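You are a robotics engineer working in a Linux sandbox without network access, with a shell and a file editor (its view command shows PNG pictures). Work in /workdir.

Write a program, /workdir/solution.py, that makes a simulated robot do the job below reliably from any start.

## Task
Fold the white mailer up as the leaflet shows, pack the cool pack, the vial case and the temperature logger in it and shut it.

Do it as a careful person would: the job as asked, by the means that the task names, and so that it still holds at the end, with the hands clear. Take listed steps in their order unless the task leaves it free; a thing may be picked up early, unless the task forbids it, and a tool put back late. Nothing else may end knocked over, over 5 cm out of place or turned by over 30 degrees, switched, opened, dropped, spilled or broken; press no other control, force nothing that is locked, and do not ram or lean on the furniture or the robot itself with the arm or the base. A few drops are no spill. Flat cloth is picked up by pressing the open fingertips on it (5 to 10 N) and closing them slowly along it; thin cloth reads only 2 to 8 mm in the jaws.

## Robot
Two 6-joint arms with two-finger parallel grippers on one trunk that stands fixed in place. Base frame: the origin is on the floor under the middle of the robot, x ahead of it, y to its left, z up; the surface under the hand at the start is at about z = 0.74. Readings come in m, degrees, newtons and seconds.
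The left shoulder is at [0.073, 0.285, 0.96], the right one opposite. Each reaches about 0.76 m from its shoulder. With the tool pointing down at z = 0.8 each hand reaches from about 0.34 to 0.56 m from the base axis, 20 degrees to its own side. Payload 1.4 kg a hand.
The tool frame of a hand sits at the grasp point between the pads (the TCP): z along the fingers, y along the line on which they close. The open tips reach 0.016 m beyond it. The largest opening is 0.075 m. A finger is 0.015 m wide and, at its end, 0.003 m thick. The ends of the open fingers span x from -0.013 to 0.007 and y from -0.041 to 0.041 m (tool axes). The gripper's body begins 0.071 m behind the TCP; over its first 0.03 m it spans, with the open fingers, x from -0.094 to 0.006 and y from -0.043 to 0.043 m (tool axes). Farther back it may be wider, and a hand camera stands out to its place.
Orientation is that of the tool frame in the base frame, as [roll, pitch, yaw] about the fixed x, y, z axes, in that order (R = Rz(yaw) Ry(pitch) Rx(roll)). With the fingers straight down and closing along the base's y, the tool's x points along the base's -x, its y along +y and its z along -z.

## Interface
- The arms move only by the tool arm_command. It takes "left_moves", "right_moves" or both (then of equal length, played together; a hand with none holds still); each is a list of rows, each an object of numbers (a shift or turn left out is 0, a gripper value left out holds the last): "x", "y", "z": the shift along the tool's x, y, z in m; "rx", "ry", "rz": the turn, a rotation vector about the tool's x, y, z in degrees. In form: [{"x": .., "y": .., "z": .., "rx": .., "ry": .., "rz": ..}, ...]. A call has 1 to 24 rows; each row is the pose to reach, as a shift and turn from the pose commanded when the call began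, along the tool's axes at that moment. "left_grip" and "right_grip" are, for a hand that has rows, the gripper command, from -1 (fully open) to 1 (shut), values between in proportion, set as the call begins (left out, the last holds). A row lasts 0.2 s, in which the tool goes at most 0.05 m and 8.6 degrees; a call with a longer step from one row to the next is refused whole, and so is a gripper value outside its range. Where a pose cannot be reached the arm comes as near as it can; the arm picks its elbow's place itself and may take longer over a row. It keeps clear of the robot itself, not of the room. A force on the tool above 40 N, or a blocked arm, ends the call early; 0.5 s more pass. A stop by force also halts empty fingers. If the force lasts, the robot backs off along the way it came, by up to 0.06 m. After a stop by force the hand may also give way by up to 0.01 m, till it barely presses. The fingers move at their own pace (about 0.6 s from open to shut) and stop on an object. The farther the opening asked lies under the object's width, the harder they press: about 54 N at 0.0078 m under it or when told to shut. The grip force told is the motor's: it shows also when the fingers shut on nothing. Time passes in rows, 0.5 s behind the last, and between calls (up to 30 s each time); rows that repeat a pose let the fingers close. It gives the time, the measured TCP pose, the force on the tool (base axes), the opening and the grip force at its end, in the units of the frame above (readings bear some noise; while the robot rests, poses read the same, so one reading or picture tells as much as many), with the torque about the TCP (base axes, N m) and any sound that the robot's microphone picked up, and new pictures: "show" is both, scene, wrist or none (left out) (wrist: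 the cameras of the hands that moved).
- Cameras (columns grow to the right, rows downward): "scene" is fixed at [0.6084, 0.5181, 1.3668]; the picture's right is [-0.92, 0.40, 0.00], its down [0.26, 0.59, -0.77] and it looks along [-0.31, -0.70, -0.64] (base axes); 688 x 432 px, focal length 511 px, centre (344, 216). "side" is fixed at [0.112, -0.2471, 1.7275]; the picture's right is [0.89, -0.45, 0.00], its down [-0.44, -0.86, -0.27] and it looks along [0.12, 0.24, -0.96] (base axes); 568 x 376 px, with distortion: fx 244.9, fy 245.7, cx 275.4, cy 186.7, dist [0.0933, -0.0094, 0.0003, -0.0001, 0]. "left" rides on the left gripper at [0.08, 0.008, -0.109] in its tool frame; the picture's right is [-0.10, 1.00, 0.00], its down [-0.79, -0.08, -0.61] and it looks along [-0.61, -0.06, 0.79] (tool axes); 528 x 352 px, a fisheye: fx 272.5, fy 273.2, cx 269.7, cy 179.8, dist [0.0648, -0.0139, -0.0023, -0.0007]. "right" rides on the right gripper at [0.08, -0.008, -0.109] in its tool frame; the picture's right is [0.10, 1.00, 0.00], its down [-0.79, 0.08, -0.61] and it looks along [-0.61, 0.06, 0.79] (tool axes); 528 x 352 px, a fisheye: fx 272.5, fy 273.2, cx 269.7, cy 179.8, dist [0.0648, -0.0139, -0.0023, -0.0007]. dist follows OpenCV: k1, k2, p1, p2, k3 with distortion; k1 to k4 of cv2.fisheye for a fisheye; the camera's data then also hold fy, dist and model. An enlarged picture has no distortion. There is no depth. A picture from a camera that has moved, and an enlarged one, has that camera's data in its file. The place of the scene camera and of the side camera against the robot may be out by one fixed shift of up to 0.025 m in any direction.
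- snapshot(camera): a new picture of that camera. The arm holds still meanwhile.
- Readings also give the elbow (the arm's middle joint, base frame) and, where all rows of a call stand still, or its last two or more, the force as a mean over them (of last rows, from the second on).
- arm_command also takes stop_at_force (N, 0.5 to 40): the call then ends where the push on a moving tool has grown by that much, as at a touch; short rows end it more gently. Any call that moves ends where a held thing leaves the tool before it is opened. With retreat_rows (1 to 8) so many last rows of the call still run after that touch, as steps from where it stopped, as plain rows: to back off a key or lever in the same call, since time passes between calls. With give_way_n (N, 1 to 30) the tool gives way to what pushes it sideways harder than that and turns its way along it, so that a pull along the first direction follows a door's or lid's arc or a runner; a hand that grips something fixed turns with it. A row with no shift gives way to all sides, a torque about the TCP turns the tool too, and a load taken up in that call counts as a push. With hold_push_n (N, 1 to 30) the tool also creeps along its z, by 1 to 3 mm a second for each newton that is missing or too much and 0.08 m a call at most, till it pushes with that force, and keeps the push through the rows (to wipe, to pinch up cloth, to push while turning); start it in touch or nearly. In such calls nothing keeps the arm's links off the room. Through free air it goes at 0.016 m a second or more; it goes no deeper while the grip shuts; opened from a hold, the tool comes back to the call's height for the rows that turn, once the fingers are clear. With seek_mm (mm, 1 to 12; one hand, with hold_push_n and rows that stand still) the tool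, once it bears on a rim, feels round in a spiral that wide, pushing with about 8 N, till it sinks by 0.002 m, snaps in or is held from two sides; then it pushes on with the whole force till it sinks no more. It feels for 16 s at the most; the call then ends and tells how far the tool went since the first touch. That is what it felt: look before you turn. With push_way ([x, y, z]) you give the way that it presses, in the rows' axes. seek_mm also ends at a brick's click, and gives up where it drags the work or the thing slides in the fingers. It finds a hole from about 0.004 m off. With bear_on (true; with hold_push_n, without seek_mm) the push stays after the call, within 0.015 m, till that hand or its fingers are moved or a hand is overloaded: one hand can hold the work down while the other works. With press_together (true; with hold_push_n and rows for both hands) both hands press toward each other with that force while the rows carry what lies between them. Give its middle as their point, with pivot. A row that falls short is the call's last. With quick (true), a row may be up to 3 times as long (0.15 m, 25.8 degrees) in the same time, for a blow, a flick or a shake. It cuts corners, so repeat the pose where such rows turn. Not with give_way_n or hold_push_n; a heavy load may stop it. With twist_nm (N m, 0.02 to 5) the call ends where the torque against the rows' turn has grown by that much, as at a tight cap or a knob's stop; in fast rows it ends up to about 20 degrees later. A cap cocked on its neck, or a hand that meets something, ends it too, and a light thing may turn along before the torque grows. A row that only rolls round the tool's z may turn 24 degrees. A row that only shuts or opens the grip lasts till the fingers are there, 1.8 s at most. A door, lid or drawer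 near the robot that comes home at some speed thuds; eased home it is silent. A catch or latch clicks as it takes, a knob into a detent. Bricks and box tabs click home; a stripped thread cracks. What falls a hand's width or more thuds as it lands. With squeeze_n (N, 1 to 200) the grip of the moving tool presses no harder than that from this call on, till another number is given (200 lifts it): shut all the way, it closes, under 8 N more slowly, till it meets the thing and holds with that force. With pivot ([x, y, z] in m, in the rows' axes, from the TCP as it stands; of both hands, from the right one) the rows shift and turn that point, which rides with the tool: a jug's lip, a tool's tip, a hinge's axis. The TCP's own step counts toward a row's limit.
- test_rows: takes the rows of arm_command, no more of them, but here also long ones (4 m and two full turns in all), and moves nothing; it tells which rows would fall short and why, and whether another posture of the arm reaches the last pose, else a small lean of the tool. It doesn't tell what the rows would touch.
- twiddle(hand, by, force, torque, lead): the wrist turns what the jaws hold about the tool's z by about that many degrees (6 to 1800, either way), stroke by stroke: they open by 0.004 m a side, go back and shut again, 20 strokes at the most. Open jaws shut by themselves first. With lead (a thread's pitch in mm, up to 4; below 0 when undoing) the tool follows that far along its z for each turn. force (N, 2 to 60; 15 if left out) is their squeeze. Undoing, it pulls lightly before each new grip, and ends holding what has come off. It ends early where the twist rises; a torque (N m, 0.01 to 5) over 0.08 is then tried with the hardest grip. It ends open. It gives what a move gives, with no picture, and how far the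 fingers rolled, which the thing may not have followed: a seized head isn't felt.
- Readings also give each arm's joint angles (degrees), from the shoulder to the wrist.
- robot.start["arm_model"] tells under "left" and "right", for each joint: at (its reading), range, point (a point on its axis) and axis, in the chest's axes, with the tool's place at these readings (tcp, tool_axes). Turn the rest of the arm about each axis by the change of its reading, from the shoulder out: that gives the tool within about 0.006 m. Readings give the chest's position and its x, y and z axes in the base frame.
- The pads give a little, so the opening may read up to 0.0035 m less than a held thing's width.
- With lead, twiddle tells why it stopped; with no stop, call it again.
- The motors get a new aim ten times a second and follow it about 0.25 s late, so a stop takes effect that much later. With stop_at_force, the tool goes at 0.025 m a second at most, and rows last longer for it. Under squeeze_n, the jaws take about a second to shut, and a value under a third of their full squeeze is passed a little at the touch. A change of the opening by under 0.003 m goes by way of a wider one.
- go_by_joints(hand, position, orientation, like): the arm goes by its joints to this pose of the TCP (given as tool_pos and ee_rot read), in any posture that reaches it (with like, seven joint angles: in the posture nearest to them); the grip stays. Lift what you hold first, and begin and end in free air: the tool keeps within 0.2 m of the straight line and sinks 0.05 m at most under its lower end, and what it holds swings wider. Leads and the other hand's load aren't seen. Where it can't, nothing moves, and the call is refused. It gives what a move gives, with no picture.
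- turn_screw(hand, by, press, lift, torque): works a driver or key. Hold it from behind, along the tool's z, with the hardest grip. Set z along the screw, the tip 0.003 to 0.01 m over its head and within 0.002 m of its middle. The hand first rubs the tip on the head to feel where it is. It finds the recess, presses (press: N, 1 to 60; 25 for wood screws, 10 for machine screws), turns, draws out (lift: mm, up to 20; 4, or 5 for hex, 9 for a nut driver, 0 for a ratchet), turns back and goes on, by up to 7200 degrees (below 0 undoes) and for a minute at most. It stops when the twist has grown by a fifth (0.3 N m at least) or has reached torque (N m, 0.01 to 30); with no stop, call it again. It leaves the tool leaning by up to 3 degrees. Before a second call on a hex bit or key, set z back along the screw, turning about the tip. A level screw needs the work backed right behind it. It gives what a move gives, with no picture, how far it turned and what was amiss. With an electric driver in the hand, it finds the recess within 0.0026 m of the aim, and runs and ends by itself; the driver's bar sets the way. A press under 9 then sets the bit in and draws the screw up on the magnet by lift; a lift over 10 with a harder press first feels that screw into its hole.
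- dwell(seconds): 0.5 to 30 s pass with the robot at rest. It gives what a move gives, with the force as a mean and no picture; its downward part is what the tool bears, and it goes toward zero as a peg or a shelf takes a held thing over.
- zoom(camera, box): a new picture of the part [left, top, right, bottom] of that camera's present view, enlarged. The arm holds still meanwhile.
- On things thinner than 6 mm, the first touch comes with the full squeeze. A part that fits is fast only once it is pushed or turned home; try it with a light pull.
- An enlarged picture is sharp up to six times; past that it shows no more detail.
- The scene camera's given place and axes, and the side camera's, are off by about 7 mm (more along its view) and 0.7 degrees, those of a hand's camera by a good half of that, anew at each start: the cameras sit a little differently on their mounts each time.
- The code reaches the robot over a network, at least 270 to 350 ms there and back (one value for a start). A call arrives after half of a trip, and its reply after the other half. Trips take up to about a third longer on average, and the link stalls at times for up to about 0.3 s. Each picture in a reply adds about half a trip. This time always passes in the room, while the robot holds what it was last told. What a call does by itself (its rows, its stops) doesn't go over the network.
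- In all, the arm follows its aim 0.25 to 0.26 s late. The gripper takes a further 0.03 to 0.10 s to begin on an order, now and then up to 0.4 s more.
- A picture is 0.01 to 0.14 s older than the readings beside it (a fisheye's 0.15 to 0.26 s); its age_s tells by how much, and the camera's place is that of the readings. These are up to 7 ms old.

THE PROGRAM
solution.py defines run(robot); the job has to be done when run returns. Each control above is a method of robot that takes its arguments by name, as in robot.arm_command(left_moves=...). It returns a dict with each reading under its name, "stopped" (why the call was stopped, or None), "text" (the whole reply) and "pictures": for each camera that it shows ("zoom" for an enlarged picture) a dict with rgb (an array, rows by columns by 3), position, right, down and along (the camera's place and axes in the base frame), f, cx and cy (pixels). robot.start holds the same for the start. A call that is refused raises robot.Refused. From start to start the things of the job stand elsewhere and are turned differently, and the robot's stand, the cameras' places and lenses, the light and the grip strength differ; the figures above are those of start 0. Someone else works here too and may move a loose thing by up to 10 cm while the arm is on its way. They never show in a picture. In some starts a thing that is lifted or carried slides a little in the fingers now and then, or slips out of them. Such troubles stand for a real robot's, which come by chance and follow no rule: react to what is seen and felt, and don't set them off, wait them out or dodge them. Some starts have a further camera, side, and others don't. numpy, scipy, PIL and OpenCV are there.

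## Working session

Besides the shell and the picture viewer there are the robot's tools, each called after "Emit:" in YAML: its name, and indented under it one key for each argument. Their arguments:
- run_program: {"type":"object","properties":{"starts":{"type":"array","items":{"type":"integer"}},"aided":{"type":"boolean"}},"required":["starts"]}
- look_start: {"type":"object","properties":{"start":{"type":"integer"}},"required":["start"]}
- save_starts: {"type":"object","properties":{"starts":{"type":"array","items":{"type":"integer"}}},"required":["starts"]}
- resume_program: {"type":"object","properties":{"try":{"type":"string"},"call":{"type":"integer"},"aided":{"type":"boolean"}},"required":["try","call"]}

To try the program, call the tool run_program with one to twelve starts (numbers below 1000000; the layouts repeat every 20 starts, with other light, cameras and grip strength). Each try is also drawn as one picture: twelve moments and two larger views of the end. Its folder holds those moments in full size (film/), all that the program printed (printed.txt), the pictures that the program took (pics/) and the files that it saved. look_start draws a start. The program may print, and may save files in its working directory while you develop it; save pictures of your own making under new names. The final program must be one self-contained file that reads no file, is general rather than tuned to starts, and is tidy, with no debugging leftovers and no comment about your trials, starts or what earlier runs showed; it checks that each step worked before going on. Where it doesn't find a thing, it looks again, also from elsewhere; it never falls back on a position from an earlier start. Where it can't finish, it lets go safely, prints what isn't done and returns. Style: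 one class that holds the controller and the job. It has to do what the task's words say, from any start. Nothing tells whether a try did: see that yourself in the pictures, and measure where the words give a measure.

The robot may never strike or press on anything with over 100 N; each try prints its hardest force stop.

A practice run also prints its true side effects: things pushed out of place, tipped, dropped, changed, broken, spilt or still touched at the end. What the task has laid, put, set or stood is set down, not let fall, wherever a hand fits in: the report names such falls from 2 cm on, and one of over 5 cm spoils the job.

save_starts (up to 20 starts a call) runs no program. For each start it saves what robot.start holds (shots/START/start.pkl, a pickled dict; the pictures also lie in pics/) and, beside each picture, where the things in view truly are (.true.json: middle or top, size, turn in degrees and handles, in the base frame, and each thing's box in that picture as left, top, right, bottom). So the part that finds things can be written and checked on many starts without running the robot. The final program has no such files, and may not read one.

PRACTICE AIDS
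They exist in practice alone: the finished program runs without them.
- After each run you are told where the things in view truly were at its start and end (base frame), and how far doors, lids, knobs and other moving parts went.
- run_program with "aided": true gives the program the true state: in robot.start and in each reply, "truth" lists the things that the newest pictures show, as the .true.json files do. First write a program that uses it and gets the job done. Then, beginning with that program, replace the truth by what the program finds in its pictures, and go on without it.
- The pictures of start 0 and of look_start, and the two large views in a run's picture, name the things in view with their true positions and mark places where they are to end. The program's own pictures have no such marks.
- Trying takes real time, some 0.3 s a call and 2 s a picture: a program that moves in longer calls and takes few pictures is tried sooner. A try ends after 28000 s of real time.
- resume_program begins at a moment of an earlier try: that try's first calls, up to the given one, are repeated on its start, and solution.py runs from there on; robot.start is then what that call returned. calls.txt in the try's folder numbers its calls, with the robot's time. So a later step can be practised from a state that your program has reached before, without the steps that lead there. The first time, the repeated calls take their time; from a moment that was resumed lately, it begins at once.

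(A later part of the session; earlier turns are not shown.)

View /workdir/v/a.jpg

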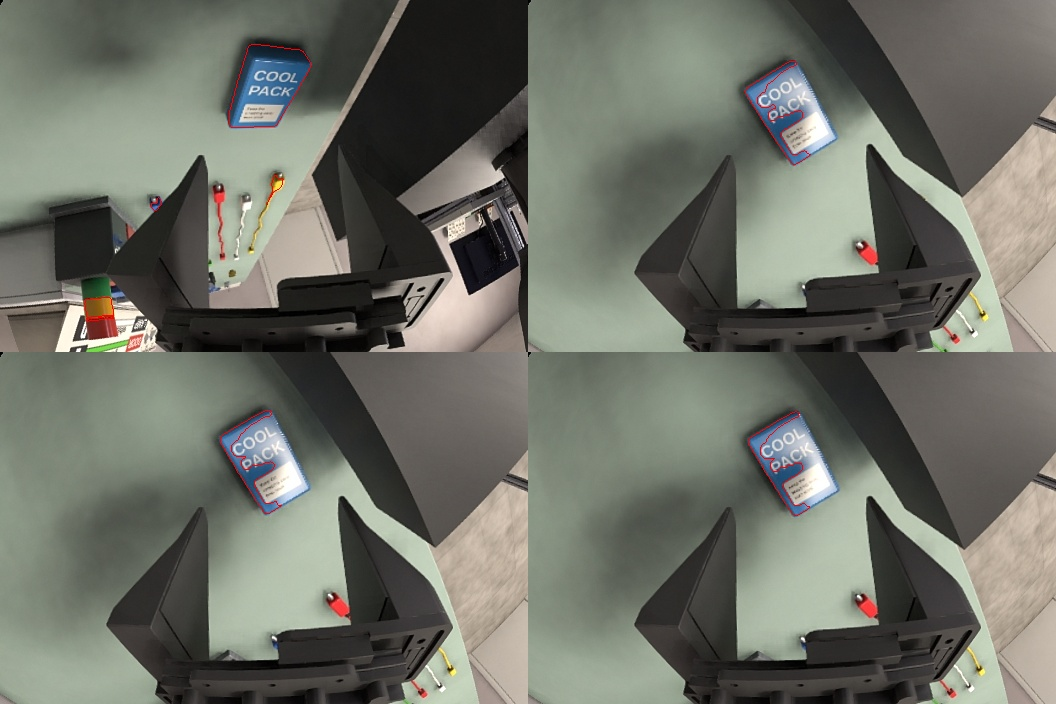

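```bash
cd /workdir && grep -n "look \[" runs/063_start16/log.txt | cut -c1-220 | tail -9; sed -n '/^== 232 turn_ears/,$p' runs/063_start16/log.txt | grep -v "^==" | cut -c1-170 | head -75
```

```text
131:  look [396.    1.1   1.2] err [-0.6  0.1  0.1] sh 0.90 2s F=7 B=35 Li=15 Rw=11 Ri=15
157:  look [396.8   1.4   1.4] err [-0.7  0.5  0.3] sh 0.78 7s F=91 B=35 Lfe=-39 Li=15 Rfe=-39 Rw=11 Ri=15 amiss ['Lfe']
188:  look [396.1   0.7   1.1] err [-0.8  0.4  0.3] sh 0.83 46s F=80 B=94 lid=-4 Lfe=-40 Lbe=-36 Li=15 Rfe=-38 Rbe=-36 Rw=8 Ri=15 amiss ['B', 'Lfe']
229:  look [396.4   0.4   1.1] err [-1.1  0.2 -0. ] sh 0.75 14s F=84 B=79 lid=-4 Lfe=-40 Lbe=-36 Li=15 Rfe=84 Rbe=91 Rw=11 Ri=15 amiss ['Lfe']
278:  look [391.8  -0.8   3.5] err [-1.1  0.3  0.2] sh 0.76 10s F=91 B=85 lid=-3 Lfe=90 Lbe=90 Li=15 Rfe=84 Rbe=90/87 Rw=11 Ri=15
316:  look [387.6  14.1   2.7] err [-1.4  1.   0.5] sh 0.72 16s F=92 B=87 lid=-3 Lfe=90 Lbe=90 Lo=55/52 Lt=1/36 Li=102/69 Rfe=84 Rbe=89 Rw=9 Ri=15 amiss ['Lo']
345:  look [385.6  25.6   2.1] err [-1.3  0.5 -0.1] sh 0.74 7s F=92 B=88 lid=-3 Lfe=90 Lbe=90 Lo=55/52 Lt=2/36 Li=103/71 Rfe=84 Rbe=88 Rw=9 Ri=15 amiss ['Lo']
372:  look [383.7  36.    1.5] err [-0.9  1.   0.3] sh 0.74 9s F=92 B=89 lid=-4 Lfe=90 Lbe=90 Lo=55/52 Lt=4/36 Li=102/72 Rfe=84 Rbe=88 Rw=9 Ri=14 amiss ['Lo']
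399:  look [381.5  44.2   1.1] err [-1.6  0.2 -0.1] sh 0.74 7s F=92 B=88 lid=-4 Lfe=90 Lbe=90 Lw=3/0 Lo=55/52 Lt=4/36 Li=102/72 Rfe=85 Rbe=88 Rw=9 Ri=14 amiss ['Lo']
233 holding:1395 l [-58.1 252.2 152.7] e[-3.4 -1.5  2.7] |  
234 hold:1375 r [  0.2  71.8 107.5] e[-2.8  1.8 -0.3] w40 |  
235 hold:1376 r [ 2.3 69.3 17.8] e[-0.7 -0.7  3. ] w40 |  
236 hold:1377 r [ 1.4 88.3 15.2] e[-1.6 -0.2  0.3] w2 g29 | Rfe=89 Rbe=89 
237 hold:1378 r [ 2.2 89.3 15.2] e[-0.8  0.8  0.4] F[  0.  -0. -14.] w3 g30 | B=87 
238 raise_side:1555 l [ -0.4 237.2  63.1] e[-0.4  0.2  2.3] (r e[-1.  -0.  -0.2] f[-0.2 -0.1 14.3]) | F=92 
239 raise_side:1556 l [ -1.5 230.7   8.7] e[-1.5 -0.4 -0. ] |  
240 raise_side:1557 l [ -1.5 207.4   7.1] e[-1.5  0.4 -1.6] |  
241 raise_side:1558 l [ 10.2 172.1  67.8] e[ 0.2 -0.1 -0.1] F[-0.  -0.6  0.8] | Li=30 Lt=9 Lo=26 
242 raise_side:1560 l [ 11.7 149.   85.3] e[ 1.7 -0.7  4.2] F[-0.  -0.8  0.6] w64 | Lo=46 
243 raise_side:1561 l [ 17.7 111.4  78. ] e[-0.3  0.4  3.2] F[ 0.  -1.   0.2] w64 | Lt=4 Li=21 Lo=78 
244 raise_side:1562 l [17.3 94.3 81.4] e[-0.7 -1.7  3. ] F[ 0. -2.  0.] w64 | Lt=6 Lo=90 Lfe=90 
245 raise_side:1562 l [16.9 93.7 80.7] e[-1.1 -2.3  4.7] F[ 0. -2.  0.] w64 |  
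246 fold_side:1589 l [16.8 89.1 78.9] e[-1.2 -0.7  2.2] F[ 0.  -5.4 -4.5] w64 | Lt=14 Li=32 
247 fold_side:1589 l [17.  84.4 76. ] e[-1.  -1.1  2.3] F[-0.  -4.4 -5.6] w64 | Lt=33 Li=33 
248 fold_side:1589 l [14.1 77.1 71.3] e[-3.9 -3.6  1.4] F[ 0.  -3.  -5.6] w64 | Lt=56 
249 fold_side:1589 l [15.6 72.8 69.9] e[-2.4 -4.4  5.8] F[ 0.  -1.9 -6.4] w64 | Lt=62 
250 fold_side:1589 l [15.7 71.9 63.5] e[-2.3 -3.6  4.9] F[-0.  -0.6 -6.9] w64 | Lt=67 Li=44 
251 fold_side:1589 l [10.7 78.  45.6] e[-7.3  3.3 -8.7] F[ 0.   0.6 -6.9] w64 g2 | Lt=68 Li=88 
252 fold_side:1594 l [ 8.5 53.7 48.3] e[-9.5 -0.7 -4.6] F[-0.  -1.9 -2.3] w50 | Li=70 Lt=56 Lo=83 
253 fold_side:1594 l [ 8.8 56.6 40.5] e[-9.2  1.6 -5. ] F[-0.  -1.6 -2. ] w43 | Li=77 Lo=87 Lt=57 
254 fold_side:1594 l [11.8 57.9 32.1] e[-6.2 -0.3 -1.8] F[ 0.  -1.5 -1.3] w39 | Li=85 Lt=58 B=88 
255 fold_side:1596 l [17.6 87.3 23.3] e[-0.4  1.6 -0.5] w12 g21 | Lo=90 Li=115 Lt=62 
256 fold_side:1598 l [15.3 87.1 22.9] e[-2.7  1.8  0.1] w9 g26 | Li=116 
257 let_go:1388 r [ 1.4 87.7 13.9] e[-1.6 -0.8 -0.9] w2 g29 |  
258 let_go:1390 r [ 1.5 88.5 13.6] e[-1.5  0.  -1.2] w41 | Rfe=85 
259 retire:1401 r [-86.3 244.8 147.4] e[-1.3 -0.5 -2.6] w41 |  
260 latch:1606 l [19.8 73.6 26.8] e[  1.8 -11.2   4. ] F[ 0.  0. -4.] w9 g29 | Lt=64 dp[  3.8 -11.   -1. ] z(3, 1)
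261 latch:1606 l [22.6 56.7 29.3] e[  4.6 -27.6   6.6] F[ 0.  0. -6.] w10 g33 | Li=115 dp[  7.6 -27.   -1.1] z(4, 2)
262 latch:1606 l [22.3 53.1 21.5] e[  4.3 -30.9  -1.1] F[ 0.  0. -9.] w15 g19 | Lt=66 dp[  8.6 -34.2  -0.6]
263 latch:1606 l [22.2 55.4 20. ] e[  4.2 -28.3  -2.5] F[  0.   0. -12.] w19 g18 |  dp[  8.6 -34.2  -0.6]
264 latch:1608 l [16.4 88.3 21.3] e[-1.6  3.  -1.5] w9 g11 | Li=118 Lt=62 
265 latch:1614 l [-55.4 255.  151. ] e[-0.7  1.2  1. ] w75 | Lt=36 Li=69 Lo=52 Lfe=89 Rw=8 Lbe=89 dp[-2.6 14.  -1.1]
266 look:1043 l [-35.6 116.5 150.3] e[1.3 0.2 1. ] w75 r [-51.3 112.6 146.7] e[-0.6  1.6 -2.5] w75 |  dp[-2.8 13.9 -1.3]
  look [387.6  14.1   2.7] err [-1.4  1.   0.5] sh 0.72 16s F=92 B=87 lid=-3 Lfe=90 Lbe=90 Lo=55/52 Lt=1/36 Li=102/69 Rfe=84 Rbe=89 Rw=9 Ri=15 amiss ['Lo']
267 holding:1395 l [-59.7 251.2 151.9] e[-1.7 -1.8  1.9] | F=90 dp[ 1.5 -0.7 -0.2]
268 hold:1375 r [  1.1  71.5 106.6] e[-1.9  1.5 -1.3] w40 |  dp[ 1.6 -0.8 -0.3]
269 hold:1376 r [ 3.1 68.5 17.5] e[ 0.1 -1.5  2.7] w40 |  dp[ 2.  -0.8 -0.1]
270 hold:1377 r [ 2.2 88.4 15.2] e[-0.8 -0.1  0.3] w2 g29 | Rfe=90 dp[ 1.6  0.2 -0.3]
271 hold:1378 r [ 2.9 88.7 15.3] e[-0.1  0.2  0.5] F[  0.  -0. -14.] w2 g29 |  dp[ 1.6  0.2 -0.3]
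272 right_side:1574 l [ -3.  141.   96.4] e[2.5 1.1 2.9] w36 |  dp[ 1.7  0.1 -0.4]
273 right_side:1575 l [17.2 69.7 73.8] e[-0.8  2.5 -0.9] F[-0.  -2.  -0.1] w36 | Lo=90 Lfe=90 dp[ 1.6  0.1 -0.4]
274 fold_side:1589 l [11.1 76.7 60. ] e[-6.9 -0.5 -4.1] F[ 0.  -1.9 -6.4] w36 | Lt=41 Li=83 Lo=79 Lfe=89 dp[ 1.6  0.1 -0.4]
275 fold_side:1589 l [10.9 72.  58.5] e[-7.1 -3.5 -0.2] F[ 0.  -0.6 -6.9] w36 | Lt=34 Li=91 dp[ 1.6  0.1 -0.4]
276 fold_side:1589 l [13.2 70.3 57.5] e[-4.8 -4.4  3.1] F[-0.   0.6 -6.9] w36 g2 | Lt=30 Li=96 Lo=80 dp[ 1.6  0.1 -0.4]
277 fold_side:1594 l [ 8.8 55.7 49.4] e[-9.2  1.3 -3.5] F[ 0.  -1.9 -2.3] w50 | Li=91 Lt=34 dp[ 1.7  0.1 -0.4]
278 fold_side:1594 l [10.  57.4 42.3] e[-8.   2.4 -3.3] F[ 0.  -1.6 -2. ] w44 (r e[ 3.7 -1.2  1.8] f[ 0.7  0.3 -0.1]) | Li=94 Lo=84 Lt=40 dp[ 2.2  0.2 -0.1] stopped in ro
279 fold_side:1594 (l e[-8.1  2.2 -3.4] f[-0.3 -0.2  1.1]) r [ 3.4 90.3 15. ] e[0.4 1.8 0.1] F[  0.  -0. -14.] w2 g29 |  dp[ 1.9  0.1 -0.4]
280 fold_side:1594 l [10.  56.9 40.9] e[-8.   1.9 -4.6] F[ 0.  -1.6 -2. ] w44 (r e[ 0.2  2.1 -0.2] f[ 2.9  2.1 12.3]) | Lt=41 dp[ 1.9 -0.1 -0.4]
281 fold_side:1594 l [11.6 57.9 31.3] e[-6.4 -0.3 -2.6] F[-0.  -1.5 -1.3] w40 | Lo=86 Lt=48 dp[ 1.9 -0.1 -0.4]
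282 fold_side:1596 l [16.6 86.  22.5] e[-1.4  0.2 -1.3] w12 g21 | Lo=90 Li=120 Lt=58 dp[ 2.  -0.5 -0.4]
283 fold_side:1598 l [14.9 86.  22.2] e[-3.1  0.7 -0.7] w9 g24 | Lt=60 Lfe=90 
284 let_go:1388 r [ 2.1 90.2 14.2] e[-0.9  1.7 -0.6] w2 g29 |  dp[ 2.3 -0.9 -0.1]
285 let_go:1390 r [ 1.9 91.2 13.7] e[-1.1  2.7 -1.1] w41 | Rfe=85 dp[ 2.3 -0.5 -0.1]
286 retire:1401 r [-81.9 246.  148.5] e[-0.1 -0.4 -1.5] w41 |  dp[ 2.  -0.9 -0.3]
287 latch:1606 l [18.9 74.5 25.1] e[  0.9 -10.2   2.3] F[ 0.  0. -4.] w9 g27 | Lt=61 dp[ 3.9 -9.9 -1.1]
288 latch:1606 l [21.6 56.1 26.5] e[  3.6 -28.2   3.7] F[ 0.  0. -6.] w10 g31 | Li=118 dp[  6.8 -27.9  -1.6] z(3, 2)
289 latch:1606 l [21.8 52.6 20. ] e[  3.8 -31.3  -2.6] F[ 0.  0. -9.] w15 g18 | Li=117 Lt=63 dp[  8.1 -34.7  -0.9]
290 latch:1606 l [21.5 54.4 19.5] e[  3.5 -29.3  -3. ] F[  0.   0. -12.] w18 g16 |  dp[  8.1 -34.7  -0.9]
291 latch:1608 l [15.  85.2 17.3] e[-3.  -0.1 -5.6] w9 g12 | Li=118 Lt=62 dp[ 0.1 -2.9 -0.6]
292 latch:1614 l [-59.2 252.6 148.2] e[-1.2 -0.5 -1.8] w75 | Lt=36 Li=71 Lo=52 Lfe=89 dp[-0.7 10.8 -0.7]
293 look:1043 l [-36.7 116.  149.2] e[ 1.7  0.2 -0. ] w75 r [-49.9 114.4 150.4] e[-0.7  2.7  1.2] w75 |  dp[-0.6 11.  -0.5]
  look [385.6  25.6   2.1] err [-1.3  0.5 -0.1] sh 0.74 7s F=92 B=88 lid=-3 Lfe=90 Lbe=90 Lo=55/52 Lt=2/36 Li=103/71 Rfe=84 Rbe=88 Rw=9 Ri=15 amiss ['Lo']
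296 holding:1395 l [-63.2 250.8 150.7] e[-2.2 -1.6  0.7] |  
297 hold:1375 r [  2.7  71.1 109.1] e[-0.3  1.1  1.2] w40 |  dp[ 1.5 -0.8 -0.2]
298 hold:1376 r [ 2.1 68.6 17.6] e[-0.9 -1.4  2.8] w40 |  dp[ 1.5 -0.8 -0.2]
299 hold:1377 r [ 1.9 88.6 15.5] e[-1.1  0.1  0.6] w3 g29 | Rfe=89 
300 hold:1378 r [ 2.7 89.3 16.2] e[-0.3  0.8  1.3] F[  0.  -0. -14.] w3 g29 |  
301 right_side:1574 l [ -5.1 140.8  94.5] e[0.4 0.8 1.1] w36 |  
302 right_side:1575 l [17.9 69.4 73.4] e[-0.1  2.2 -1.3] F[ 0.  -2.  -0.1] w36 | Lo=90 Lfe=90 
303 fold_side:1589 l [10.9 74.6 58.2] e[-7.1 -2.6 -5.8] F[-0.  -1.9 -6.4] w36 | Lt=39 Li=87 Lo=80 Lfe=89 
304 fold_side:1589 l [11.  71.6 55.9] e[-7.  -3.9 -2.7] F[-0.  -0.6 -6.9] w36 g2 | Lt=33 Li=95 Lo=82 
305 fold_side:1589 l [12.4 72.2 50.9] e[-5.6 -2.5 -3.5] F[-0.   0.6 -6.9] w36 | Li=104 Lo=85 
306 fold_side:1594 l [ 5.1 53.9 45.5] e[-12.9  -0.4  -7.4] F[-0.  -1.9 -2.3] w51 | Li=88 Lo=82 Lt=40 
307 fold_side:1594 l [ 7.8 57.  37.7] e[-10.2   2.1  -7.8] F[-0.  -1.6 -2. ] w43 | Li=93 Lo=85 Lt=44 
```

```bash
cd /workdir && sed -n 1,34p src/b_course.py; cat g1.py; python g1.py 'runs/063*' e
```

```text
# ---------------------------------------------------------------- the courses of the folds

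# A flap is pushed round a point of its crease, from `flat` through `raised`, by fingers whose x axis is near x.
# They touch it within its length and under its top, begin with `force` and end within `slack` of the goal. They
# follow a slip along the flap beyond `slip`. A row of the course gives for an angle the fingertips' distance from
# the crease, the hand's lean (as for tilt), the hardest push, a push toward the crease, and the next stride.
Fold = namedtuple("Fold", "crease flat raised x length top force slack slip course")
FRONT_WALL = Fold(np.array([-51.5, 28, 1.5]), -U, UP, V, 59, 99, 4.5, 2, 4,
                  [(20, 57, 30, 18, 8, 1.5, 20), (45, 57, 32, 18, 8, 0, 20), (80, 47, 33, 18, 8, 0, 20),
                   (130, 47, 33, 18, 8, 0, 20), (140, 47, 33, 18, 28, 0, 20)])
BACK_WALL = Fold(np.array([51.5, 50, 1.5]), U, UP, -U, 211, 6, 2, 1.5, 99,
                 [(40, 105, 16, 58, 3, 0.7, 20), (90, 85, 0, 58, 3.5, 0, 18), (105, 70, 0, 58, 5, 0, 15),
                  (130, 52, 3, 26, 8, -0.5, 10), (140, 50, 5, 20, 28, -1.5, 9)])
BACK_EAR_START = Fold(np.array([51.5, 90, 18]), V, -U, 0.1 * V - U, 48, 48, 1.2, 5, 99,
                      [(30, 37, 0, 54, 4, 0, 35), (100, 37, 18, 54, 4, 0, 35)])
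BACK_EAR = Fold(np.array([51.5, 90, 22]), V, -U, V, 48, 48, 1, 3, 99,
                [(35, 37, 22, 45, 3, 0, 35), (100, 37, 30, 33, 3, 0, 35)])
FRONT_EAR = Fold(np.array([-51.5, 90, 16]), V, U, V, 48, 48, 1.2, 3, 99,
                 [(0, 38, 18, 32, 4, 0, 35), (50, 38, 16, 39, 4, 0, 35), (120, 38, 0, 40, 3, 0, 35)])
WING = Fold(None, V, -U, -UP, 50, 999, 2.8, 8, 99, [(0, 39, 0, 68, 5, 0, 22)])
PRY_PUSH = 22.0
PRY_VARIANTS = ((0.42, 3), (0.3, 0), (0.42, 6), (0.18, 0))  # the outer finger's share of the push, and extra squeeze
EAR_ANGLE = 72
WALL_TOP = np.array([93.4, 60.5])  # v and w of an upright side wall's upper crease
# Rolling a side over: the top strip's angle, the finger's distance from it, the hand's lean, the push and the drag.
# A push close to the narrow strip folds that strip; one farther out would fold the inner wall alone.
ROLLING = ((20, 8, 42, 7, 0), (40, 8, 42, 7, 1), (60, 10, 42, 6, 2), (80, 12, 38, 6, 3), (95, 14, 32, 6, 3.5),
           (105, 16, 25, 6, 3.5))
# Latching it: the hand's lean, the push and the squeeze.
LATCHING = ((-8, 4, 14), (-15, 6, 14), (-21, 9, 14), (-25, 12, 14))
LOCKED_SIDE = {"wall": 89.5, "top": 86.0, "inner": 94.0, "front ear": 89.5, "back ear": 89.5}
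# Where each thing is lowered (v), where it is slid to, and the hand's roll that keeps the fingers off the side wall.
import re,glob,sys
# top/inner angles through each fold_side
for f in sorted(glob.glob(sys.argv[1]+'/log.txt')):
    cur={}; row=[]; 
    for l in open(f):
        if '|' not in l or l.startswith('  '): continue
        for k,v in re.findall(r'\b([LR][oti])=(-?\d+)',l.split('|')[1]): cur[k]=int(v)
        m=re.match(r'(\d+) (fold_side|raise_side|right_side):\d+ ([lr]) \[(.*?)\] e\[(.*?)\]',l)
        if m:
            S=m[3].upper(); e=[float(x) for x in m[5].split()]
            if not row: head=f.split('/')[1]+' '+m[1]+S
            row.append((m[2],f"{cur.get(S+'t',0)}/{cur.get(S+'i',0)}"+(f"({e[2]:.0f})" if len(sys.argv)>2 else '')+('*' if 'click' in l else '')))
        elif row and ('look' in l):
            pre=[r[1] for r in row if r[0]!='fold_side'][-1:]
            print(head,*pre,'|',*[r[1] for r in row if r[0]=='fold_side'],'->',cur.get(S+'o')); row=[]
063_start1 263L 9/28(12) | 15/36(4) 22/37(6) 49/37(2) 91/34(-5) 91/43(-3) 91/64(-8) 76/44(-3) 82/47(-4) 89/50(-1) 86/80(1) 71/109(3) -> 90
063_start1 298R 6/20(10) | 12/28(3) 16/31(5) 39/31(4) 80/30(1) 92/34(1) 93/41(2) 86/30(-1) 93/34(-4) 94/43(0) 84/82(1) 70/109(3) -> 89
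063_start14 276L 5/22(2) | 16/33(2) 31/33(1) 53/33(2) 93/32(-6) 95/42(-7) 95/61(-12) 80/42(-6) 85/45(-5) 92/47(-2) 86/79(0) 78/89(2) -> 90
063_start14 308R 7/23(6) | 14/31(2) 27/33(3) 51/33(1) 94/31(-6) 94/41(-7) 95/56(-9) 80/40(-5) 86/43(-6) 93/45(-2) 92/71(1) 89/76(3) -> 90
063_start15 290L 7/24(7) | 14/33(3) 30/34(3) 55/34(1) 88/34(-4) 90/55(-9) 90/66(-13) 76/48(-7) 80/52(-6) 86/54(-2) 80/88(1) 70/110(2) -> 90
063_start15 325R 1/13(1) | -> 0
063_start15 341R 4/19(4) | 14/28(3) 26/28(3) 57/28(1) 90/28(-4) 92/39(-3) 92/64(-12) 77/46(-6) 83/49(-6) 90/49(-2) 86/80(1) 70/104(3) -> 90
063_start16 238L 6/21(5) | 14/32(2) 33/33(2) 56/33(1) 62/33(6) 67/44(5) 68/88(-9) 56/70(-5) 57/77(-5) 58/85(-2) 62/115(-0) 62/116(0) -> 52
063_start16 272L 36/69(-1) | 41/83(-4) 34/91(-0) 30/96(3) 34/91(-4) 40/94(-3) 41/94(-5) 48/94(-3) 58/120(-1) 60/120(-1) -> 52
063_start16 301L 36/71(-1) | 39/87(-6) 33/95(-3) 33/104(-4) 40/88(-7) 44/93(-8) 47/96(-4) 57/120(-3) 60/120(-1) -> 52
063_start16 326L 36/72(-2) | 38/87(-6) 33/95(-2) 33/102(-3) 40/88(-7) 44/92(-8) 48/96(-4) 58/120(-3) 60/120(-1) -> 52
063_start19 244L 5/23(2) | 12/31(2) 16/36(4) 42/36(3) 86/33(-3) 95/42(-6) 95/62(-12) 80/42(-5) 85/46(-6) 90/48(-3) 88/77(0) 70/110(3) -> 90
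063_start19 276R 6/22(6) | 15/32(2) 23/32(4) 50/32(3) 92/32(-3) 95/41(-5) 95/59(-8) 81/40(-5) 87/44(-5) 93/45(-2) 85/82(2) 78/90(4) -> 90
063_start2 292L 9/25(8) | 17/32(3) 29/32(4) 52/32(2) 90/32(-3) 91/39(-2) 91/64(-10) 78/45(-5) 83/49(-5) 89/51(-1) 82/85(-0) 70/110(2) -> 90
063_start2 327R 5/23(2) | 14/32(3) 28/34(3) 54/34(1) 88/34(-2) 91/41(-3) 92/62(-9) 79/45(-6) 82/50(-7) 89/50(-2) 85/81(0) 72/100(2) -> 90
063_start25 273L 10/25(7) | 21/32(2) 36/32(2) 62/32(-1) 93/35(-9) 95/48(-13) 95/63(-18) 81/44(-8) 87/46(-8) 93/49(-5) 78/91(-1) 70/110(-1) -> 90
063_start25 308R 7/19(1) | 21/29(-0) 42/29(-0) 66/31(-3) 96/34(-10) 96/50(-16) 96/60(-20) 83/43(-9) 87/46(-9) 93/47(-4) 93/70(-0) 72/98(2) -> 90
063_start38 279L 8/24(10) | 14/33(4) 25/34(5) 53/34(2) 91/34(-4) 91/53(-10) 91/67(-15) 78/47(-8) 82/50(-7) 88/52(-2) 80/89(1) 70/110(1) -> 89
063_start38 314R 5/16(2) | 16/24(1) 26/24(2) 59/24(2) 90/25(-3) 92/34(-2) 92/62(-13) 80/47(-9) 83/51(-9) 90/51(-3) 82/85(-0) 70/110(1) -> 90
063_start4 265L 5/22(1) | 15/33(1) 33/33(1) 57/33(-0) 86/33(-4) 88/49(-6) 88/67(-11) 75/48(-6) 84/58(-8) 84/55(-2) 75/96(1) 70/110(1) -> 90
063_start4 298R 5/23(8) | 18/35(1) 33/35(2) 50/35(1) 86/35(-3) 90/42(-3) 90/63(-9) 78/44(-5) 83/49(-6) 88/53(-2) 80/88(2) 73/97(4) -> 90
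063_start7 265L 6/22(6) | 15/32(2) 25/34(4) 50/34(2) 98/30(-4) 98/42(-7) 98/58(-8) 83/38(-4) 90/43(-6) 95/43(-2) 86/80(-0) 77/92(2) -> 90
063_start7 300R 5/21(2) | 15/32(2) 27/32(3) 55/32(1) 98/30(-7) 98/39(-6) 98/53(-8) 85/36(-5) 89/43(-6) 98/43(-3) 91/73(-1) 89/75(2) -> 90
063_start8 255L 8/27(12) | 15/36(4) 22/38(5) 44/38(4) 86/35(-3) 90/48(-5) 90/65(-11) 76/46(-5) 81/50(-5) 87/53(-2) 84/82(1) 69/111(2) -> 90
063_start8 296R 5/20(2) | 15/29(2) 30/29(2) 58/29(0) 90/29(-4) 92/39(-3) 93/60(-10) 80/44(-6) 87/49(-8) 91/49(-3) 85/81(-0) 70/110(2) -> 89
```

```bash
cd /workdir && cat > g3.py <<'E'
import re,glob,sys
# F/B (estimated at last look, and true where fresh) at each side fold, whether right_wall was used
for f in sorted(glob.glob(sys.argv[1]+'/log.txt')):
    cur={}; out=[]; last=None; rw=0
    for l in open(f):
        if l.startswith('  look'):
            m=re.search(r' F=(\S+) B=(\S+)',l)
            if m and 'lid' or m: last=(m[1],m[2]) if m else last
            if m and float(m[2].split('/')[0])>60 and not any('L' in o for o in out): out.append(f'{m[1]},{m[2]}')
        if '|' not in l or l.startswith('  '): continue
        for k,v in re.findall(r'\b([FB])=(-?\d+)',l.split('|')[1]): cur[k]=int(v)
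        m=re.match(r'(\d+) (\w+):(\d+) ([lr])',l)
        if m and m[2]=='right_wall': rw+=1
        elif rw: out.append(f'rw{rw//6}'); rw=0
        if m and m[2]=='raise_side' and prev!='raise_side': out.append(f"[{m[4].upper()} {cur.get('F')},{cur.get('B')}]")
        if m and 'click' in l: out.append('*')
        if m: prev=m[2]
    print(f.split('/')[1],*out)
E
python g3.py 'runs/06[13]*'; grep -n "right_wall" runs/063_start16/log.txt | cut -c1-150
```

```text
061_start10 80,93 84,79 rw2 91,83 rw1 [L 91,85] * [R 91,85] *
061_start11 79,93 80,79 rw2 87,84 rw1 [L 86,85] * [R 86,85] *
061_start12 80,91 81,78 rw2 91,84 rw1 [L 90,86] * [R 90,86] *
061_start13 80,92 84,79 rw2 91,83 rw1 [L 90,85] * [R 90,85] *
061_start14
061_start16 80,94 84,81 rw2 92,85 [L 92,87]
061_start17 80,93 80,92 82,78 rw2 91,85 rw1 [L 90,85] * [R 90,85] *
061_start18 79,93 81,78 rw2 88,85 [L 87,85] * [R 87,85] *
061_start5 80,93 84,78 rw2 91,81 rw1 [L 90,82] * [R 90,82] *
061_start6 80,92 84,76 rw2 90,83 rw1 [L 90,85] * [R 90,85] *
061_start7 80,94 83,79 rw2 91,83 rw1 [L 90,86] * [R 90,86] *
061_start8 79,93 80,78 rw2 87,83 rw1 [L 86,83] * [R 86,83] *
063_start1 79,92 82,77 rw2 89,85 rw1 [L 89,84] * [R 89,84] *
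063_start13
063_start14 80,93 80,91 83,81 rw2 90,82 89,82 rw1 [L 89,84] * [R 89,84] *
063_start15 80,92 83,78 rw2 90,81 rw1 [L 89,83] * [R 89,83] [R 89,83] *
063_start16 80,94 84,79 rw2 91,85 [L 92,87]
063_start19 80,92 82,77 rw2 89,84 rw1 [L 89,85] * [R 89,85] *
063_start2 80,93 83,78 82,78 rw2 90,84 rw1 [L 90,83] * [R 90,83] *
063_start25 80,93 83,79 rw2 90,85 90,85 rw1 [L 89,84] * [R 89,84] *
063_start38 79,91 83,76 rw2 88,82 rw1 [L 88,83] * [R 88,83] *
063_start4 80,91 82,76 rw2 90,83 rw1 [L 89,83] * [R 89,83] *
063_start7 79,93 80,79 rw2 88,86 [L 87,86] * [R 87,86] *
063_start8 79,93 82,78 rw2 90,80 rw1 [L 89,83] * [R 89,83] *
232:187 right_wall:1357 r [27.8 71.9 34.6] e[-0.4 -0.1  2.3] w36 |  
233:188 right_wall:1358 r [27.8 89.  32.9] e[-0.5  0.5  0.6] w3 g13 | Rbe=90 dp[ 1.8 -0.6 -0.5]
234:189 right_wall:1359 r [29.4 87.3 34. ] e[ 7.4 -1.2  7.6] F[ 0. -0. -7.] w3 g14 | B=83 F=86 dp[ 2.1 -0.6 -0.6]
235:190 right_wall:1360 r [30.1 90.2 32.8] e[6.6 1.7 4.6] w3 g13 | B=82 dp[ 2.2 -0.1 -0.8]
236:191 right_wall:1361 r [26.6 88.7 29.5] e[3.1 0.2 1.3] w36 |  dp[ 2.2 -0.1 -0.8]
237:192 right_wall:1362 r [22.2 74.9 72.8] e[-1.3  2.9 -5.3] w36 |  dp[ 2.2 -0.1 -0.8]
238:193 right_wall:1357 r [-24.7  70.3  31.5] e[ 1.2 -1.7  2.9] w36 |  dp[ 2.2 -0.1 -0.8]
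239:194 right_wall:1358 r [-25.8  87.3  28.6] e[-0.  -1.2  0. ] w2 g21 | Rfe=91 dp[ 2.2  0.9 -0.8]
240:195 right_wall:1359 r [-22.8  88.1  25.9] e[-0.8 -0.4  2.9] F[ 0. -0. -7.] w2 g21 | F=93 dp[ 2.2  0.9 -0.8]
241:196 right_wall:1360 r [-24.9  86.8  27. ] e[-1.4 -1.7  1.6] w2 g21 | F=90 dp[ 2.2  0.9 -0.8]
242:197 right_wall:1361 r [-26.1  87.6  24.9] e[-2.6 -0.9 -0.5] w36 | Rfe=85 dp[ 2.2  0.9 -0.8]
243:198 right_wall:1362 r [-26.1  71.1  72.7] e[-2.6 -0.9 -2.7] w36 |  dp[ 2.2  0.9 -0.8]
```

```bash
cd /workdir && sed -n '/^== 429 turn_flaps/,$p' runs/063_start1/log.txt | grep -v "^==" | cut -c1-230 | head -56
```

```text
430 hold_top:1382 l [-20.3 129.4 110.4] e[-0.3 -0.6  0.4] w24 |  
431 bear:1334 l [-18.1  89.9  83.5] e[ 1.9 -0.1  3.5] w24 | lid=0 
432 bear:1335 l [-19.8  90.5  74.4] e[0.2 0.5 2.4] w24 |  
433 bear:1335 l [-20.4  90.   72.6] e[-0.2  0.4  2.5] w24 |  
434 bear:1335 l [-19.7  90.5  71.4] e[0.1 0.8 1.8] w24 |  
435 bear:1336 l [-19.   89.5  64.3] e[ 1.  -0.5  2.3] w24 |  
436 bear:1337 l [-21.7  87.8  62.9] e[-1.7 -2.2  0.9] F[ -0.   -1.5 -20. ] w25 g7 |  
437 shut_lid:1693 (l e[-2.1 -2.7  0.9] f[ 0.9  0.9 18.9]) r [ 54.6  10.7 208. ] e[ 0.6  0.7 -1.5] w50 | tuck=48 
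438 shut_lid:1700 r [ 38.3  -3.6 191.9] e[5.1 4.4 4.1] F[ 0.1 -0.  -0.6] w50 | tuck=53 lid=4 
439 shut_lid:1700 r [ -0.1  -4.7 171.9] e[-5.9  3.3 -5.4] F[-1.1  0.  -2. ] w50 | tuck=69 Lt=81 Li=98 lid=8 B=91 
440 shut_lid:1700 r [-12.4  -5.1 160.7] e[ 2.1  2.9 -0.7] F[-0.4 -0.  -1.5] w50 | tuck=77 lid=13 
441 shut_lid:1700 r [-25.8  -4.8 144.8] e[3.2 3.2 0.8] F[ 0.1  0.  -2. ] w50 | tuck=84 lid=22 
442 shut_lid:1700 r [-37.   -4.6 128.5] e[ 0.   3.4 -0.3] F[ 0.5 -0.  -2.6] w50 | tuck=89 lid=31 
443 shut_lid:1700 r [-39.2  -2.9 117.3] e[1.2 5.1 2.2] F[ 1.5  0.  -2.9] w41 | tuck=95 lid=37 
444 shut_lid:1700 r [-39.6  -2.2 107.8] e[-0.2  5.8  4.6] F[ 2.  -0.  -3.7] w41 | tuck=100 Li=97 lid=42 
445 shut_lid:1700 r [-41.9  -3.2  92.4] e[-4.3  4.8 -2.6] F[ 2.  0. -5.] w42 g3 | tuck=105 Lt=82 Lw=88 lid=54 
446 shut_lid:1700 r [-42.2  -2.1  90.1] e[-4.7  5.9 -0.3] F[ 2.7 -0.  -4.5] w42 g3 | tuck=107 
447 shut_lid:1700 r [-40.7  -2.2  79.8] e[-1.3  5.8 -4.3] F[ 3.7  0.  -4.2] w42 g2 | tuck=115 lid=61 
448 shut_lid:1700 r [-42.1  -1.6  73.7] e[-1.3  6.4 -4. ] F[ 4.2  0.  -3.1] w42 g2 | lid=64 
449 shut_lid:1700 (l e[-1.1 -7.2 11.8] f[-0.7 -0.2  0.1]) r [-45.8  -2.4  69.2] e[-3.9  5.6 -0.4] F[ 4.7  0.  -1.9] w42 g2 | tuck=111 lid=67  stopped in row 3 (right hand): the held thing left the tool; the commanded pose is now t
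450 shut_lid:1700 l [-19.5  89.1  61.4] e[ 0.5 -0.9 -0.6] F[ -0.   -1.5 -20. ] w26 g7 (r e[-0.3  4.4  1.1] f[-1.2  0.2  0.7]) | Lt=95 Li=85 
451 shut_lid:1700 (l e[ 0.  -8.4 12.3] f[ 0.7 -0.8  0.6]) r [-41.8  -2.7  69.1] e[ 0.2  5.3 -0.4] F[ 4.7  0.  -1.9] w42 g4 | tuck=114 Lw=91 lid=66 dp[2.2 0.9 0.4] stopped in row 1 (right hand): the held thing left the tool; the co
452 shut_lid:1700 l [-19.7  89.1  60.4] e[ 0.3 -0.9 -1.6] F[ -0.   -1.5 -20. ] w25 g8 (r e[3.1 4.7 0.8] f[-1.4 -0.5  0.9]) |  dp[2.2 0.9 0.4]
453 shut_lid:1700 (l e[-0.7 -7.6 10.7] f[-0.2  0.1  1.1]) r [-38.9  -2.4  70.3] e[3.  5.6 0.7] F[ 4.7  0.  -1.9] w42 g3 | tuck=117 Lw=92 lid=64 dp[2.8 0.7 0.9] stopped in row 1 (right hand): the held thing left the tool; the comma
454 shut_lid:1700 l [-18.8  88.8  60.3] e[ 1.2 -1.2 -1.7] F[ -0.   -1.5 -20. ] w26 g7 (r e[5.9 4.6 2. ] f[-0.6 -0.7  0.6]) |  dp[2.8 0.7 0.9]
455 shut_lid:1700 (l e[-0.5 -9.1 12.3] f[0.2 0.2 1.4]) r [-37.   -2.7  70.4] e[4.9 5.3 0.8] F[ 4.7  0.  -1.9] w41 g2 | tuck=119 dp[3.3 0.8 1.1] stopped in row 1 (right hand): the held thing left the tool; the commanded pose is now
  clear_hands stopped in row 1 (right hand): the held thing left the tool; the commanded pose is now the measured one
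456 try_to:1243 l [-17.3 100.3  50.7] e[ 2.2  6.5 -7.4] w44 | Lw=96 dp[3.3 0.8 1.1]
457 try_to:1243 r [-14.1  -3.   82.9] e[ 2.3 -0.3  2. ] w61 | tuck=104 Lw=93 lid=53 dp[8.8 0.3 0.7]
458 try_to:1243 l [-20.1 127.5 113.4] e[ -0.8   4.2 -15.6] w44 |  dp[8.7 0.4 0.7]
459 try_to:1243 r [-27.1  13.4 154.4] e[ 2.7 -0.6 -2. ] w62 | tuck=69 lid=36 dp[ 8.2 -1.1  0.4]
460 look:1043 l [-40.6 118.1 137.3] e[  1.    3.3 -11.9] w75 r [-45.5 113.3 148.1] e[ 0.6  0.3 -1.2] w75 |  dp[ 8.4 -1.   0.6]
  look [411.2 -47.7   1.5] err [ 1.  -0.6 -0.2] sh 0.49 36s F=88 B=88/91? lid=43/36? tuck=60/69 Lfe=90 Lbe=90 Lw=98/93 Lo=90 Lt=86/94 Li=94/85 Rfe=90 Rbe=90 Rw=97/92 Ro=91 Rt=86/81 Ri=94/98 amiss ['base', 'lid', 'tuck', 'Lw', 'Rw'
463 slide:1301 l [ -8.2  89.5 116.8] e[-0.2  0.5  1.8] r [ -9.   89.6 117.1] e[-1.   0.6  2.1] |  dp[ 1.7  0.2 -0.1]
464 slide:1302 l [-8.7 90.7 79.3] e[-0.7  1.7  2.3] r [-8.1 89.5 78.7] e[-0.1  0.5  1.7] | Lw=95 Rw=94 dp[16.7  1.3 -0.1]
465 slide:1303 l [-10.6  90.4  63.2] e[-2.6  1.4 -1.8] F[ 0.  0. -7.] r [-10.8  90.   62.8] e[-2.8  1.  -2.2] F[ 0. -0. -7.] | Lw=93 Rw=92 dp[20.3  1.3  0.2]
466 slide:1310 l [-29.5  97.6  59.2] e[-7.7  5.3 -5.8] F[-3.4  0.8 -7. ] r [-30.9  89.8  63.3] e[-4.4  4.2 -1.7] F[-3.4 -0.6 -7. ] |  dp[17.   0.6 -1. ] z(7, 8)
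467 slide:1312 l [-28.2  98.1 100.4] e[ 1.3  0.5 -3.8] r [-30.4  90.4 104.2] e[ 0.6  0.7 -4.1] |  dp[14.7  0.3 -1.3]
468 look:1043 l [-43.5 115.2 146.7] e[ 0.4  1.3 -2.5] w75 r [-43.5 114.2 146.6] e[ 0.4  0.3 -2.6] w74 |  dp[30.9 -2.4  0.2]
  look [426.  -47.3   0.2] err [0.1 0.1 0. ] sh 0.52 2s F=88 B=90 lid=41/36? tuck=65/69 Lfe=90 Lbe=90 Lw=95 Lo=90 Lt=86/94 Li=94/85 Rfe=90 Rbe=90 Rw=94 Ro=91 Rt=86/82 Ri=94/98 amiss ['base', 'lid', 'Lw', 'Rbe', 'Ri']
469 slide:1301 l [ -9.4  89.9 117.1] e[-1.4  0.9  2.1] r [-10.   89.7 113.9] e[-2.   0.7 -1.1] |  dp[1.6 0.3 0.3]
470 slide:1302 l [-9.6 88.8 78.2] e[-1.6 -0.2  1.2] r [-6.3 90.2 79. ] e[1.7 1.2 2. ] |  dp[18.9  0.7  1.2]
471 slide:1303 l [-11.   90.4  63.7] e[-3.   1.4 -1.3] F[ 0.  0. -7.] r [-9.3 90.  64. ] e[-1.3  1.  -1. ] F[ 0. -0. -7.] |  dp[21.9  1.   1.2]
472 slide:1310 l [-93.8 121.1  30.1] e[-55.2  29.6 -34.9] F[-3.5  0.3 -7. ] r [-96.9 102.5  35.4] e[-57.5  16.  -29.6] F[-3.5 -0.3 -7. ] | Lt=93 dp[20.3  1.3  0.9]
473 slide:1312 l [-97.1 122.8  73.3] e[-3.3  1.7 -1.8] r [-96.4 103.2  75.9] e[ 0.5  0.6 -4.5] |  dp[20.3  1.3  0.9]
474 look:1043 l [-44.4 113.9 149.6] e[-0.6  0.   0.3] w76 r [-44.5 113.4 147.1] e[-0.6 -0.5 -2.2] w75 |  dp[51.2 -1.   1.1]
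  look [446.3 -46.2   1.4] err [ 0.1 -0.1  0.2] sh 0.52 6s F=88 B=88/91? lid=39/36? tuck=67 Lfe=90 Lbe=90 Lw=94 Lo=90 Lt=86/93 Li=94/86 Rfe=90 Rbe=90 Rw=93 Ro=91 Rt=86/82 Ri=94/97 amiss ['base', 'lid', 'Lfe', 'Lo', 'Rfe', 'Rbe', '
475 slide:1301 l [-12.4  90.3 113.6] e[-4.4  1.3 -1.4] r [-10.9  89.4 115.3] e[-2.9  0.4  0.3] |  
476 slide:1302 l [-9.3 88.9 81.6] e[-1.3 -0.1  4.6] r [-7.6 89.4 80.4] e[0.4 0.4 3.4] | Rw=95 Lw=94 dp[13.6  0.2  0.1]
477 slide:1303 l [-11.1  91.4  63.1] e[-3.1  2.4 -1.9] F[ 0.  0. -7.] r [-9.9 89.9 63.4] e[-1.9  0.9 -1.6] F[ 0. -0. -7.] | Rw=92 Lw=93 dp[17.9  0.5  0.4]
478 slide:1310 l [-115.8  122.6   23.3] e[-58.6  31.1 -41.7] F[-3.5  0.2 -7. ] r [-125.1  104.1   29.3] e[-63.7  17.6 -35.7] F[-3.5 -0.2 -7. ] | Li=87 Ri=97 Rt=82 dp[14.7  1.3  0.6]
479 slide:1312 l [-118.4  124.9   64.2] e[-2.6  2.2 -4.1] r [-128.1  104.5   70.2] e[-3.1  0.5 -4. ] |  dp[14.7  1.3  0.6]
480 look:1043 l [-45.5 113.7 147.8] e[-1.6 -0.1 -1.5] w74 r [-45.7 112.5 148. ] e[-1.8 -1.3 -1.2] w75 |  dp[65.9  0.   2.1]
  look [460.7 -44.9   1.7] err [-0.2  0.1 -0.3] sh 0.52 2s F=89 B=85/91? lid=39/36? tuck=68 Lfe=90 Lbe=90 Lw=93 Lo=89 Lt=86/93 Li=94/87 Rfe=90 Rbe=90 Rw=91 Ro=89 Rt=86/82 Ri=94/97 amiss ['B', 'lid', 'Lfe', 'Lo', 'Lt', 'Rfe', 'Rbe'
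481 slide:1301 l [-11.8  90.  115.4] e[-3.8  1.   0.4] r [-11.4  90.1 115.4] e[-3.4  1.1  0.4] |  
482 slide:1302 l [-8.5 88.5 80.1] e[-0.5 -0.5  3.1] r [-6.7 91.  79.8] e[1.3 2.  2.8] | Rw=94 dp[11.5 -0.4  0. ]
```

```bash
cd /workdir && sed -n '/^== 469 turn_flaps/,$p' runs/063_start38/log.txt | grep -v "^==" | cut -c1-210 | head -36; sed -n 43,74p src/b_course.py
```

```text
470 hold_top:1382 l [-20.5 130.6 112.1] e[-0.5  0.6  2.1] w23 |  
471 bear:1334 l [-19.1  90.6  83. ] e[0.9 0.6 3. ] w23 |  
472 bear:1335 l [-20.5  91.1  74.5] e[-0.5  1.1  2.5] w23 |  
473 bear:1335 l [-20.2  91.   72.1] e[-0.6  1.9  2.1] w23 |  
474 bear:1335 l [-20.7  90.5  72.1] e[-1.2  2.1  2.1] w23 |  
475 bear:1336 l [-19.1  89.9  65.7] e[ 0.9 -0.1  3.7] w23 |  
476 bear:1337 l [-22.5  90.3  61.8] e[-2.5  0.3 -0.2] F[ -0.   -1.5 -20. ] w25 g7 |  
477 shut_lid:1693 r [ 54.6  10.  211. ] e[0.1 0.  1.6] w50 |  
478 shut_lid:1700 r [ 38.4  -6.9 190.6] e[5.2 1.1 2.8] F[ 0.1  0.  -0.5] w50 | tuck=54 lid=4 
479 shut_lid:1700 r [  2.3  -6.7 173. ] e[-3.4  1.3 -4.3] F[-1.2  0.  -1.6] w50 | tuck=58 lid=12 B=91 
480 shut_lid:1700 r [-11.8  -7.2 161.5] e[2.7 0.8 0. ] F[-0.8 -0.  -1.5] w50 | tuck=66 lid=18 
481 shut_lid:1700 r [-30.6  -6.7 143.2] e[-1.6  1.3 -0.8] F[-0.4  0.  -2.1] w50 | tuck=72 lid=30 
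482 shut_lid:1700 r [-37.3  -5.7 128.8] e[-0.3  2.3  0. ] F[ 0.7 -0.  -2.3] w50 | tuck=81 lid=37 
483 shut_lid:1700 r [-42.5  -3.6 113. ] e[-2.1  4.4 -2.2] F[ 1.7  0.  -2.7] w41 | tuck=89 lid=44 
484 shut_lid:1700 r [-42.3  -2.3 104.4] e[-2.9  5.7  1.3] F[ 2.8 -0.  -2.6] w41 | tuck=96 lid=48 
485 shut_lid:1700 (l e[-1.9  0.5 -0.3] f[ 1.2  1.2 18.1]) r [-39.6  -3.3  95.6] e[-2.   4.7  0.6] F[ 3.3  0.  -3.2] w41 | tuck=107 lid=51 
486 shut_lid:1700 r [-38.3  -2.7  91.9] e[-0.8  5.3  1.5] F[ 3.6 -0.  -3.4] w41 | tuck=112 lid=52 
487 shut_lid:1700 r [-37.8  -3.4  81.3] e[ 1.6  4.6 -2.8] F[ 4.   0.  -3.5] w41 | tuck=118 lid=59 Lw=88 
488 shut_lid:1700 r [-37.8  -3.4  76.7] e[ 3.   4.6 -1. ] F[ 4.   0.  -2.6] w41 | lid=61 
489 shut_lid:1700 r [-37.9  -3.4  69.6] e[4.1 4.6 0. ] F[ 3.8  0.  -2.1] w41 | tuck=120 lid=65 
490 shut_lid:1707 r [-8.6 -9.  82.7] e[-1.3 -1.  -1.2] F[-1.5 -0.  -4.3] w48 | tuck=101 lid=72 
491 shut_lid:1707 r [-10.1  -7.5  74.8] e[-1.5  0.5 -4. ] F[-1.1  0.  -4.4] w55 | tuck=98 lid=80 
492 shut_lid:1707 r [-15.8  -5.8  66.9] e[-6.1  2.2 -6.7] F[-0.8  0.  -4.9] w64 | tuck=92 lid=87 
493 shut_lid:1707 r [-14.2  -5.9  61.6] e[-3.6  2.1 -2.3] F[-0.  0. -7.] w72 | tuck=88 lid=91 
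494 shut_lid:1707 r [-14.7  -6.1  60.6] e[-4.1  1.9 -3.3] F[ -0.  -0. -12.] w72 |  
495 retire:1401 r [-76.8 245.6 146.5] e[-1.4 -2.8 -3.5] w72 |  
496 retire:1401 l [-63.2 251.5 149.3] e[ 1.3 -0.  -0.7] w24 |  
497 look:1043 l [-42.4 117.7 148.4] e[-1.1  2.9 -0.9] w74 r [-44.8 112.1 148.1] e[ 1.6 -0.8 -1.2] w75 |  
  look [402.7 -42.4   1.7] err [-1.5 -1.   0.1] sh 0.46 12s F=88 B=91 lid=45/91? tuck=-0/88? Lfe=90 Lbe=90 Lw=-1/89 Lo=88 Lt=86/78 Li=94/101 Rfe=90 Rbe=90 Rw=1/92 Ro=89 Rt=86/79 Ri=94/100 amiss ['lid', 'tuck', 
498 hold_top:1382 l [-20.7 130.2 112.7] e[-0.7  0.2  2.7] w24 |  
499 bear:1334 l [-18.8  91.8  84.2] e[1.2 1.8 4.2] w24 |  
500 bear:1335 l [-19.3  91.2  76. ] e[0.7 1.2 4. ] w24 |  
501 bear:1335 l [-20.4  90.   72.8] e[0.2 1.  4. ] w24 |  
502 bear:1335 l [-20.   89.9  72.2] e[0.3 0.9 4.1] w24 |  
503 bear:1336 l [-20.1  90.6  66.1] e[-0.1  0.6  4.1] w24 |  
504 bear:1337 l [-23.1  88.2  62.6] e[-3.1 -1.8  0.6] F[  0.   -1.5 -20. ] w26 g7 | Lt=91 Li=89 


def course(fold, angle):
    angles, *columns = np.transpose(fold.course)
    return [np.interp(angle, angles, column) for column in columns]


def heading(fold, angle):
    return fold.flat * cos(angle) + fold.raised * sin(angle)


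def lid_point(lid, back, distance=99.6):
    """The u and w of a point on the lid, by the lid's and the back wall's angles from flat."""
    return (51.5, 1.5) + 59 * ray(back) + distance * ray(lid)


def tuck_push(lid, tuck, radius, caged, rest):
    """The front finger's place, the hand's lean, the jaws' width and the push that hold lid and flap at these angles.

    The creases are slack at the angles in `rest`.
    """
    back = np.interp(lid, [86, 95], [85, 90])
    hinge, edge = lid_point(lid, back, 0), lid_point(lid, back)
    outside, width = ray(lid + tuck - 90), 41 if caged else 50
    spot = edge + radius * ray(lid + tuck) + 1.5 * outside
    depth = 1.5 - (spot - hinge) @ ray(lid - 90)
    lean = max(9, lid - 90 - np.degrees(np.arccos(depth / width)) + (0 if caged else 6))
    moments = np.clip([3.3 * (tuck - rest[1]), 12 * (lid - rest[0])], 0, [160, 170])  # N mm
    push = np.linalg.solve([(spot - pivot)[::-1] * (-1, 1) for pivot in (edge, hinge)], moments)
    front = moments[0] / radius
    rear = (moments[1] - front * (radius + 99.6 * cos(tuck))) / ((spot + width * ray(lean) - hinge) @ ray(lid))
    return spot, lean, width, -front * outside - rear * ray(lid - 90) if caged and rear > 0 else push
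```

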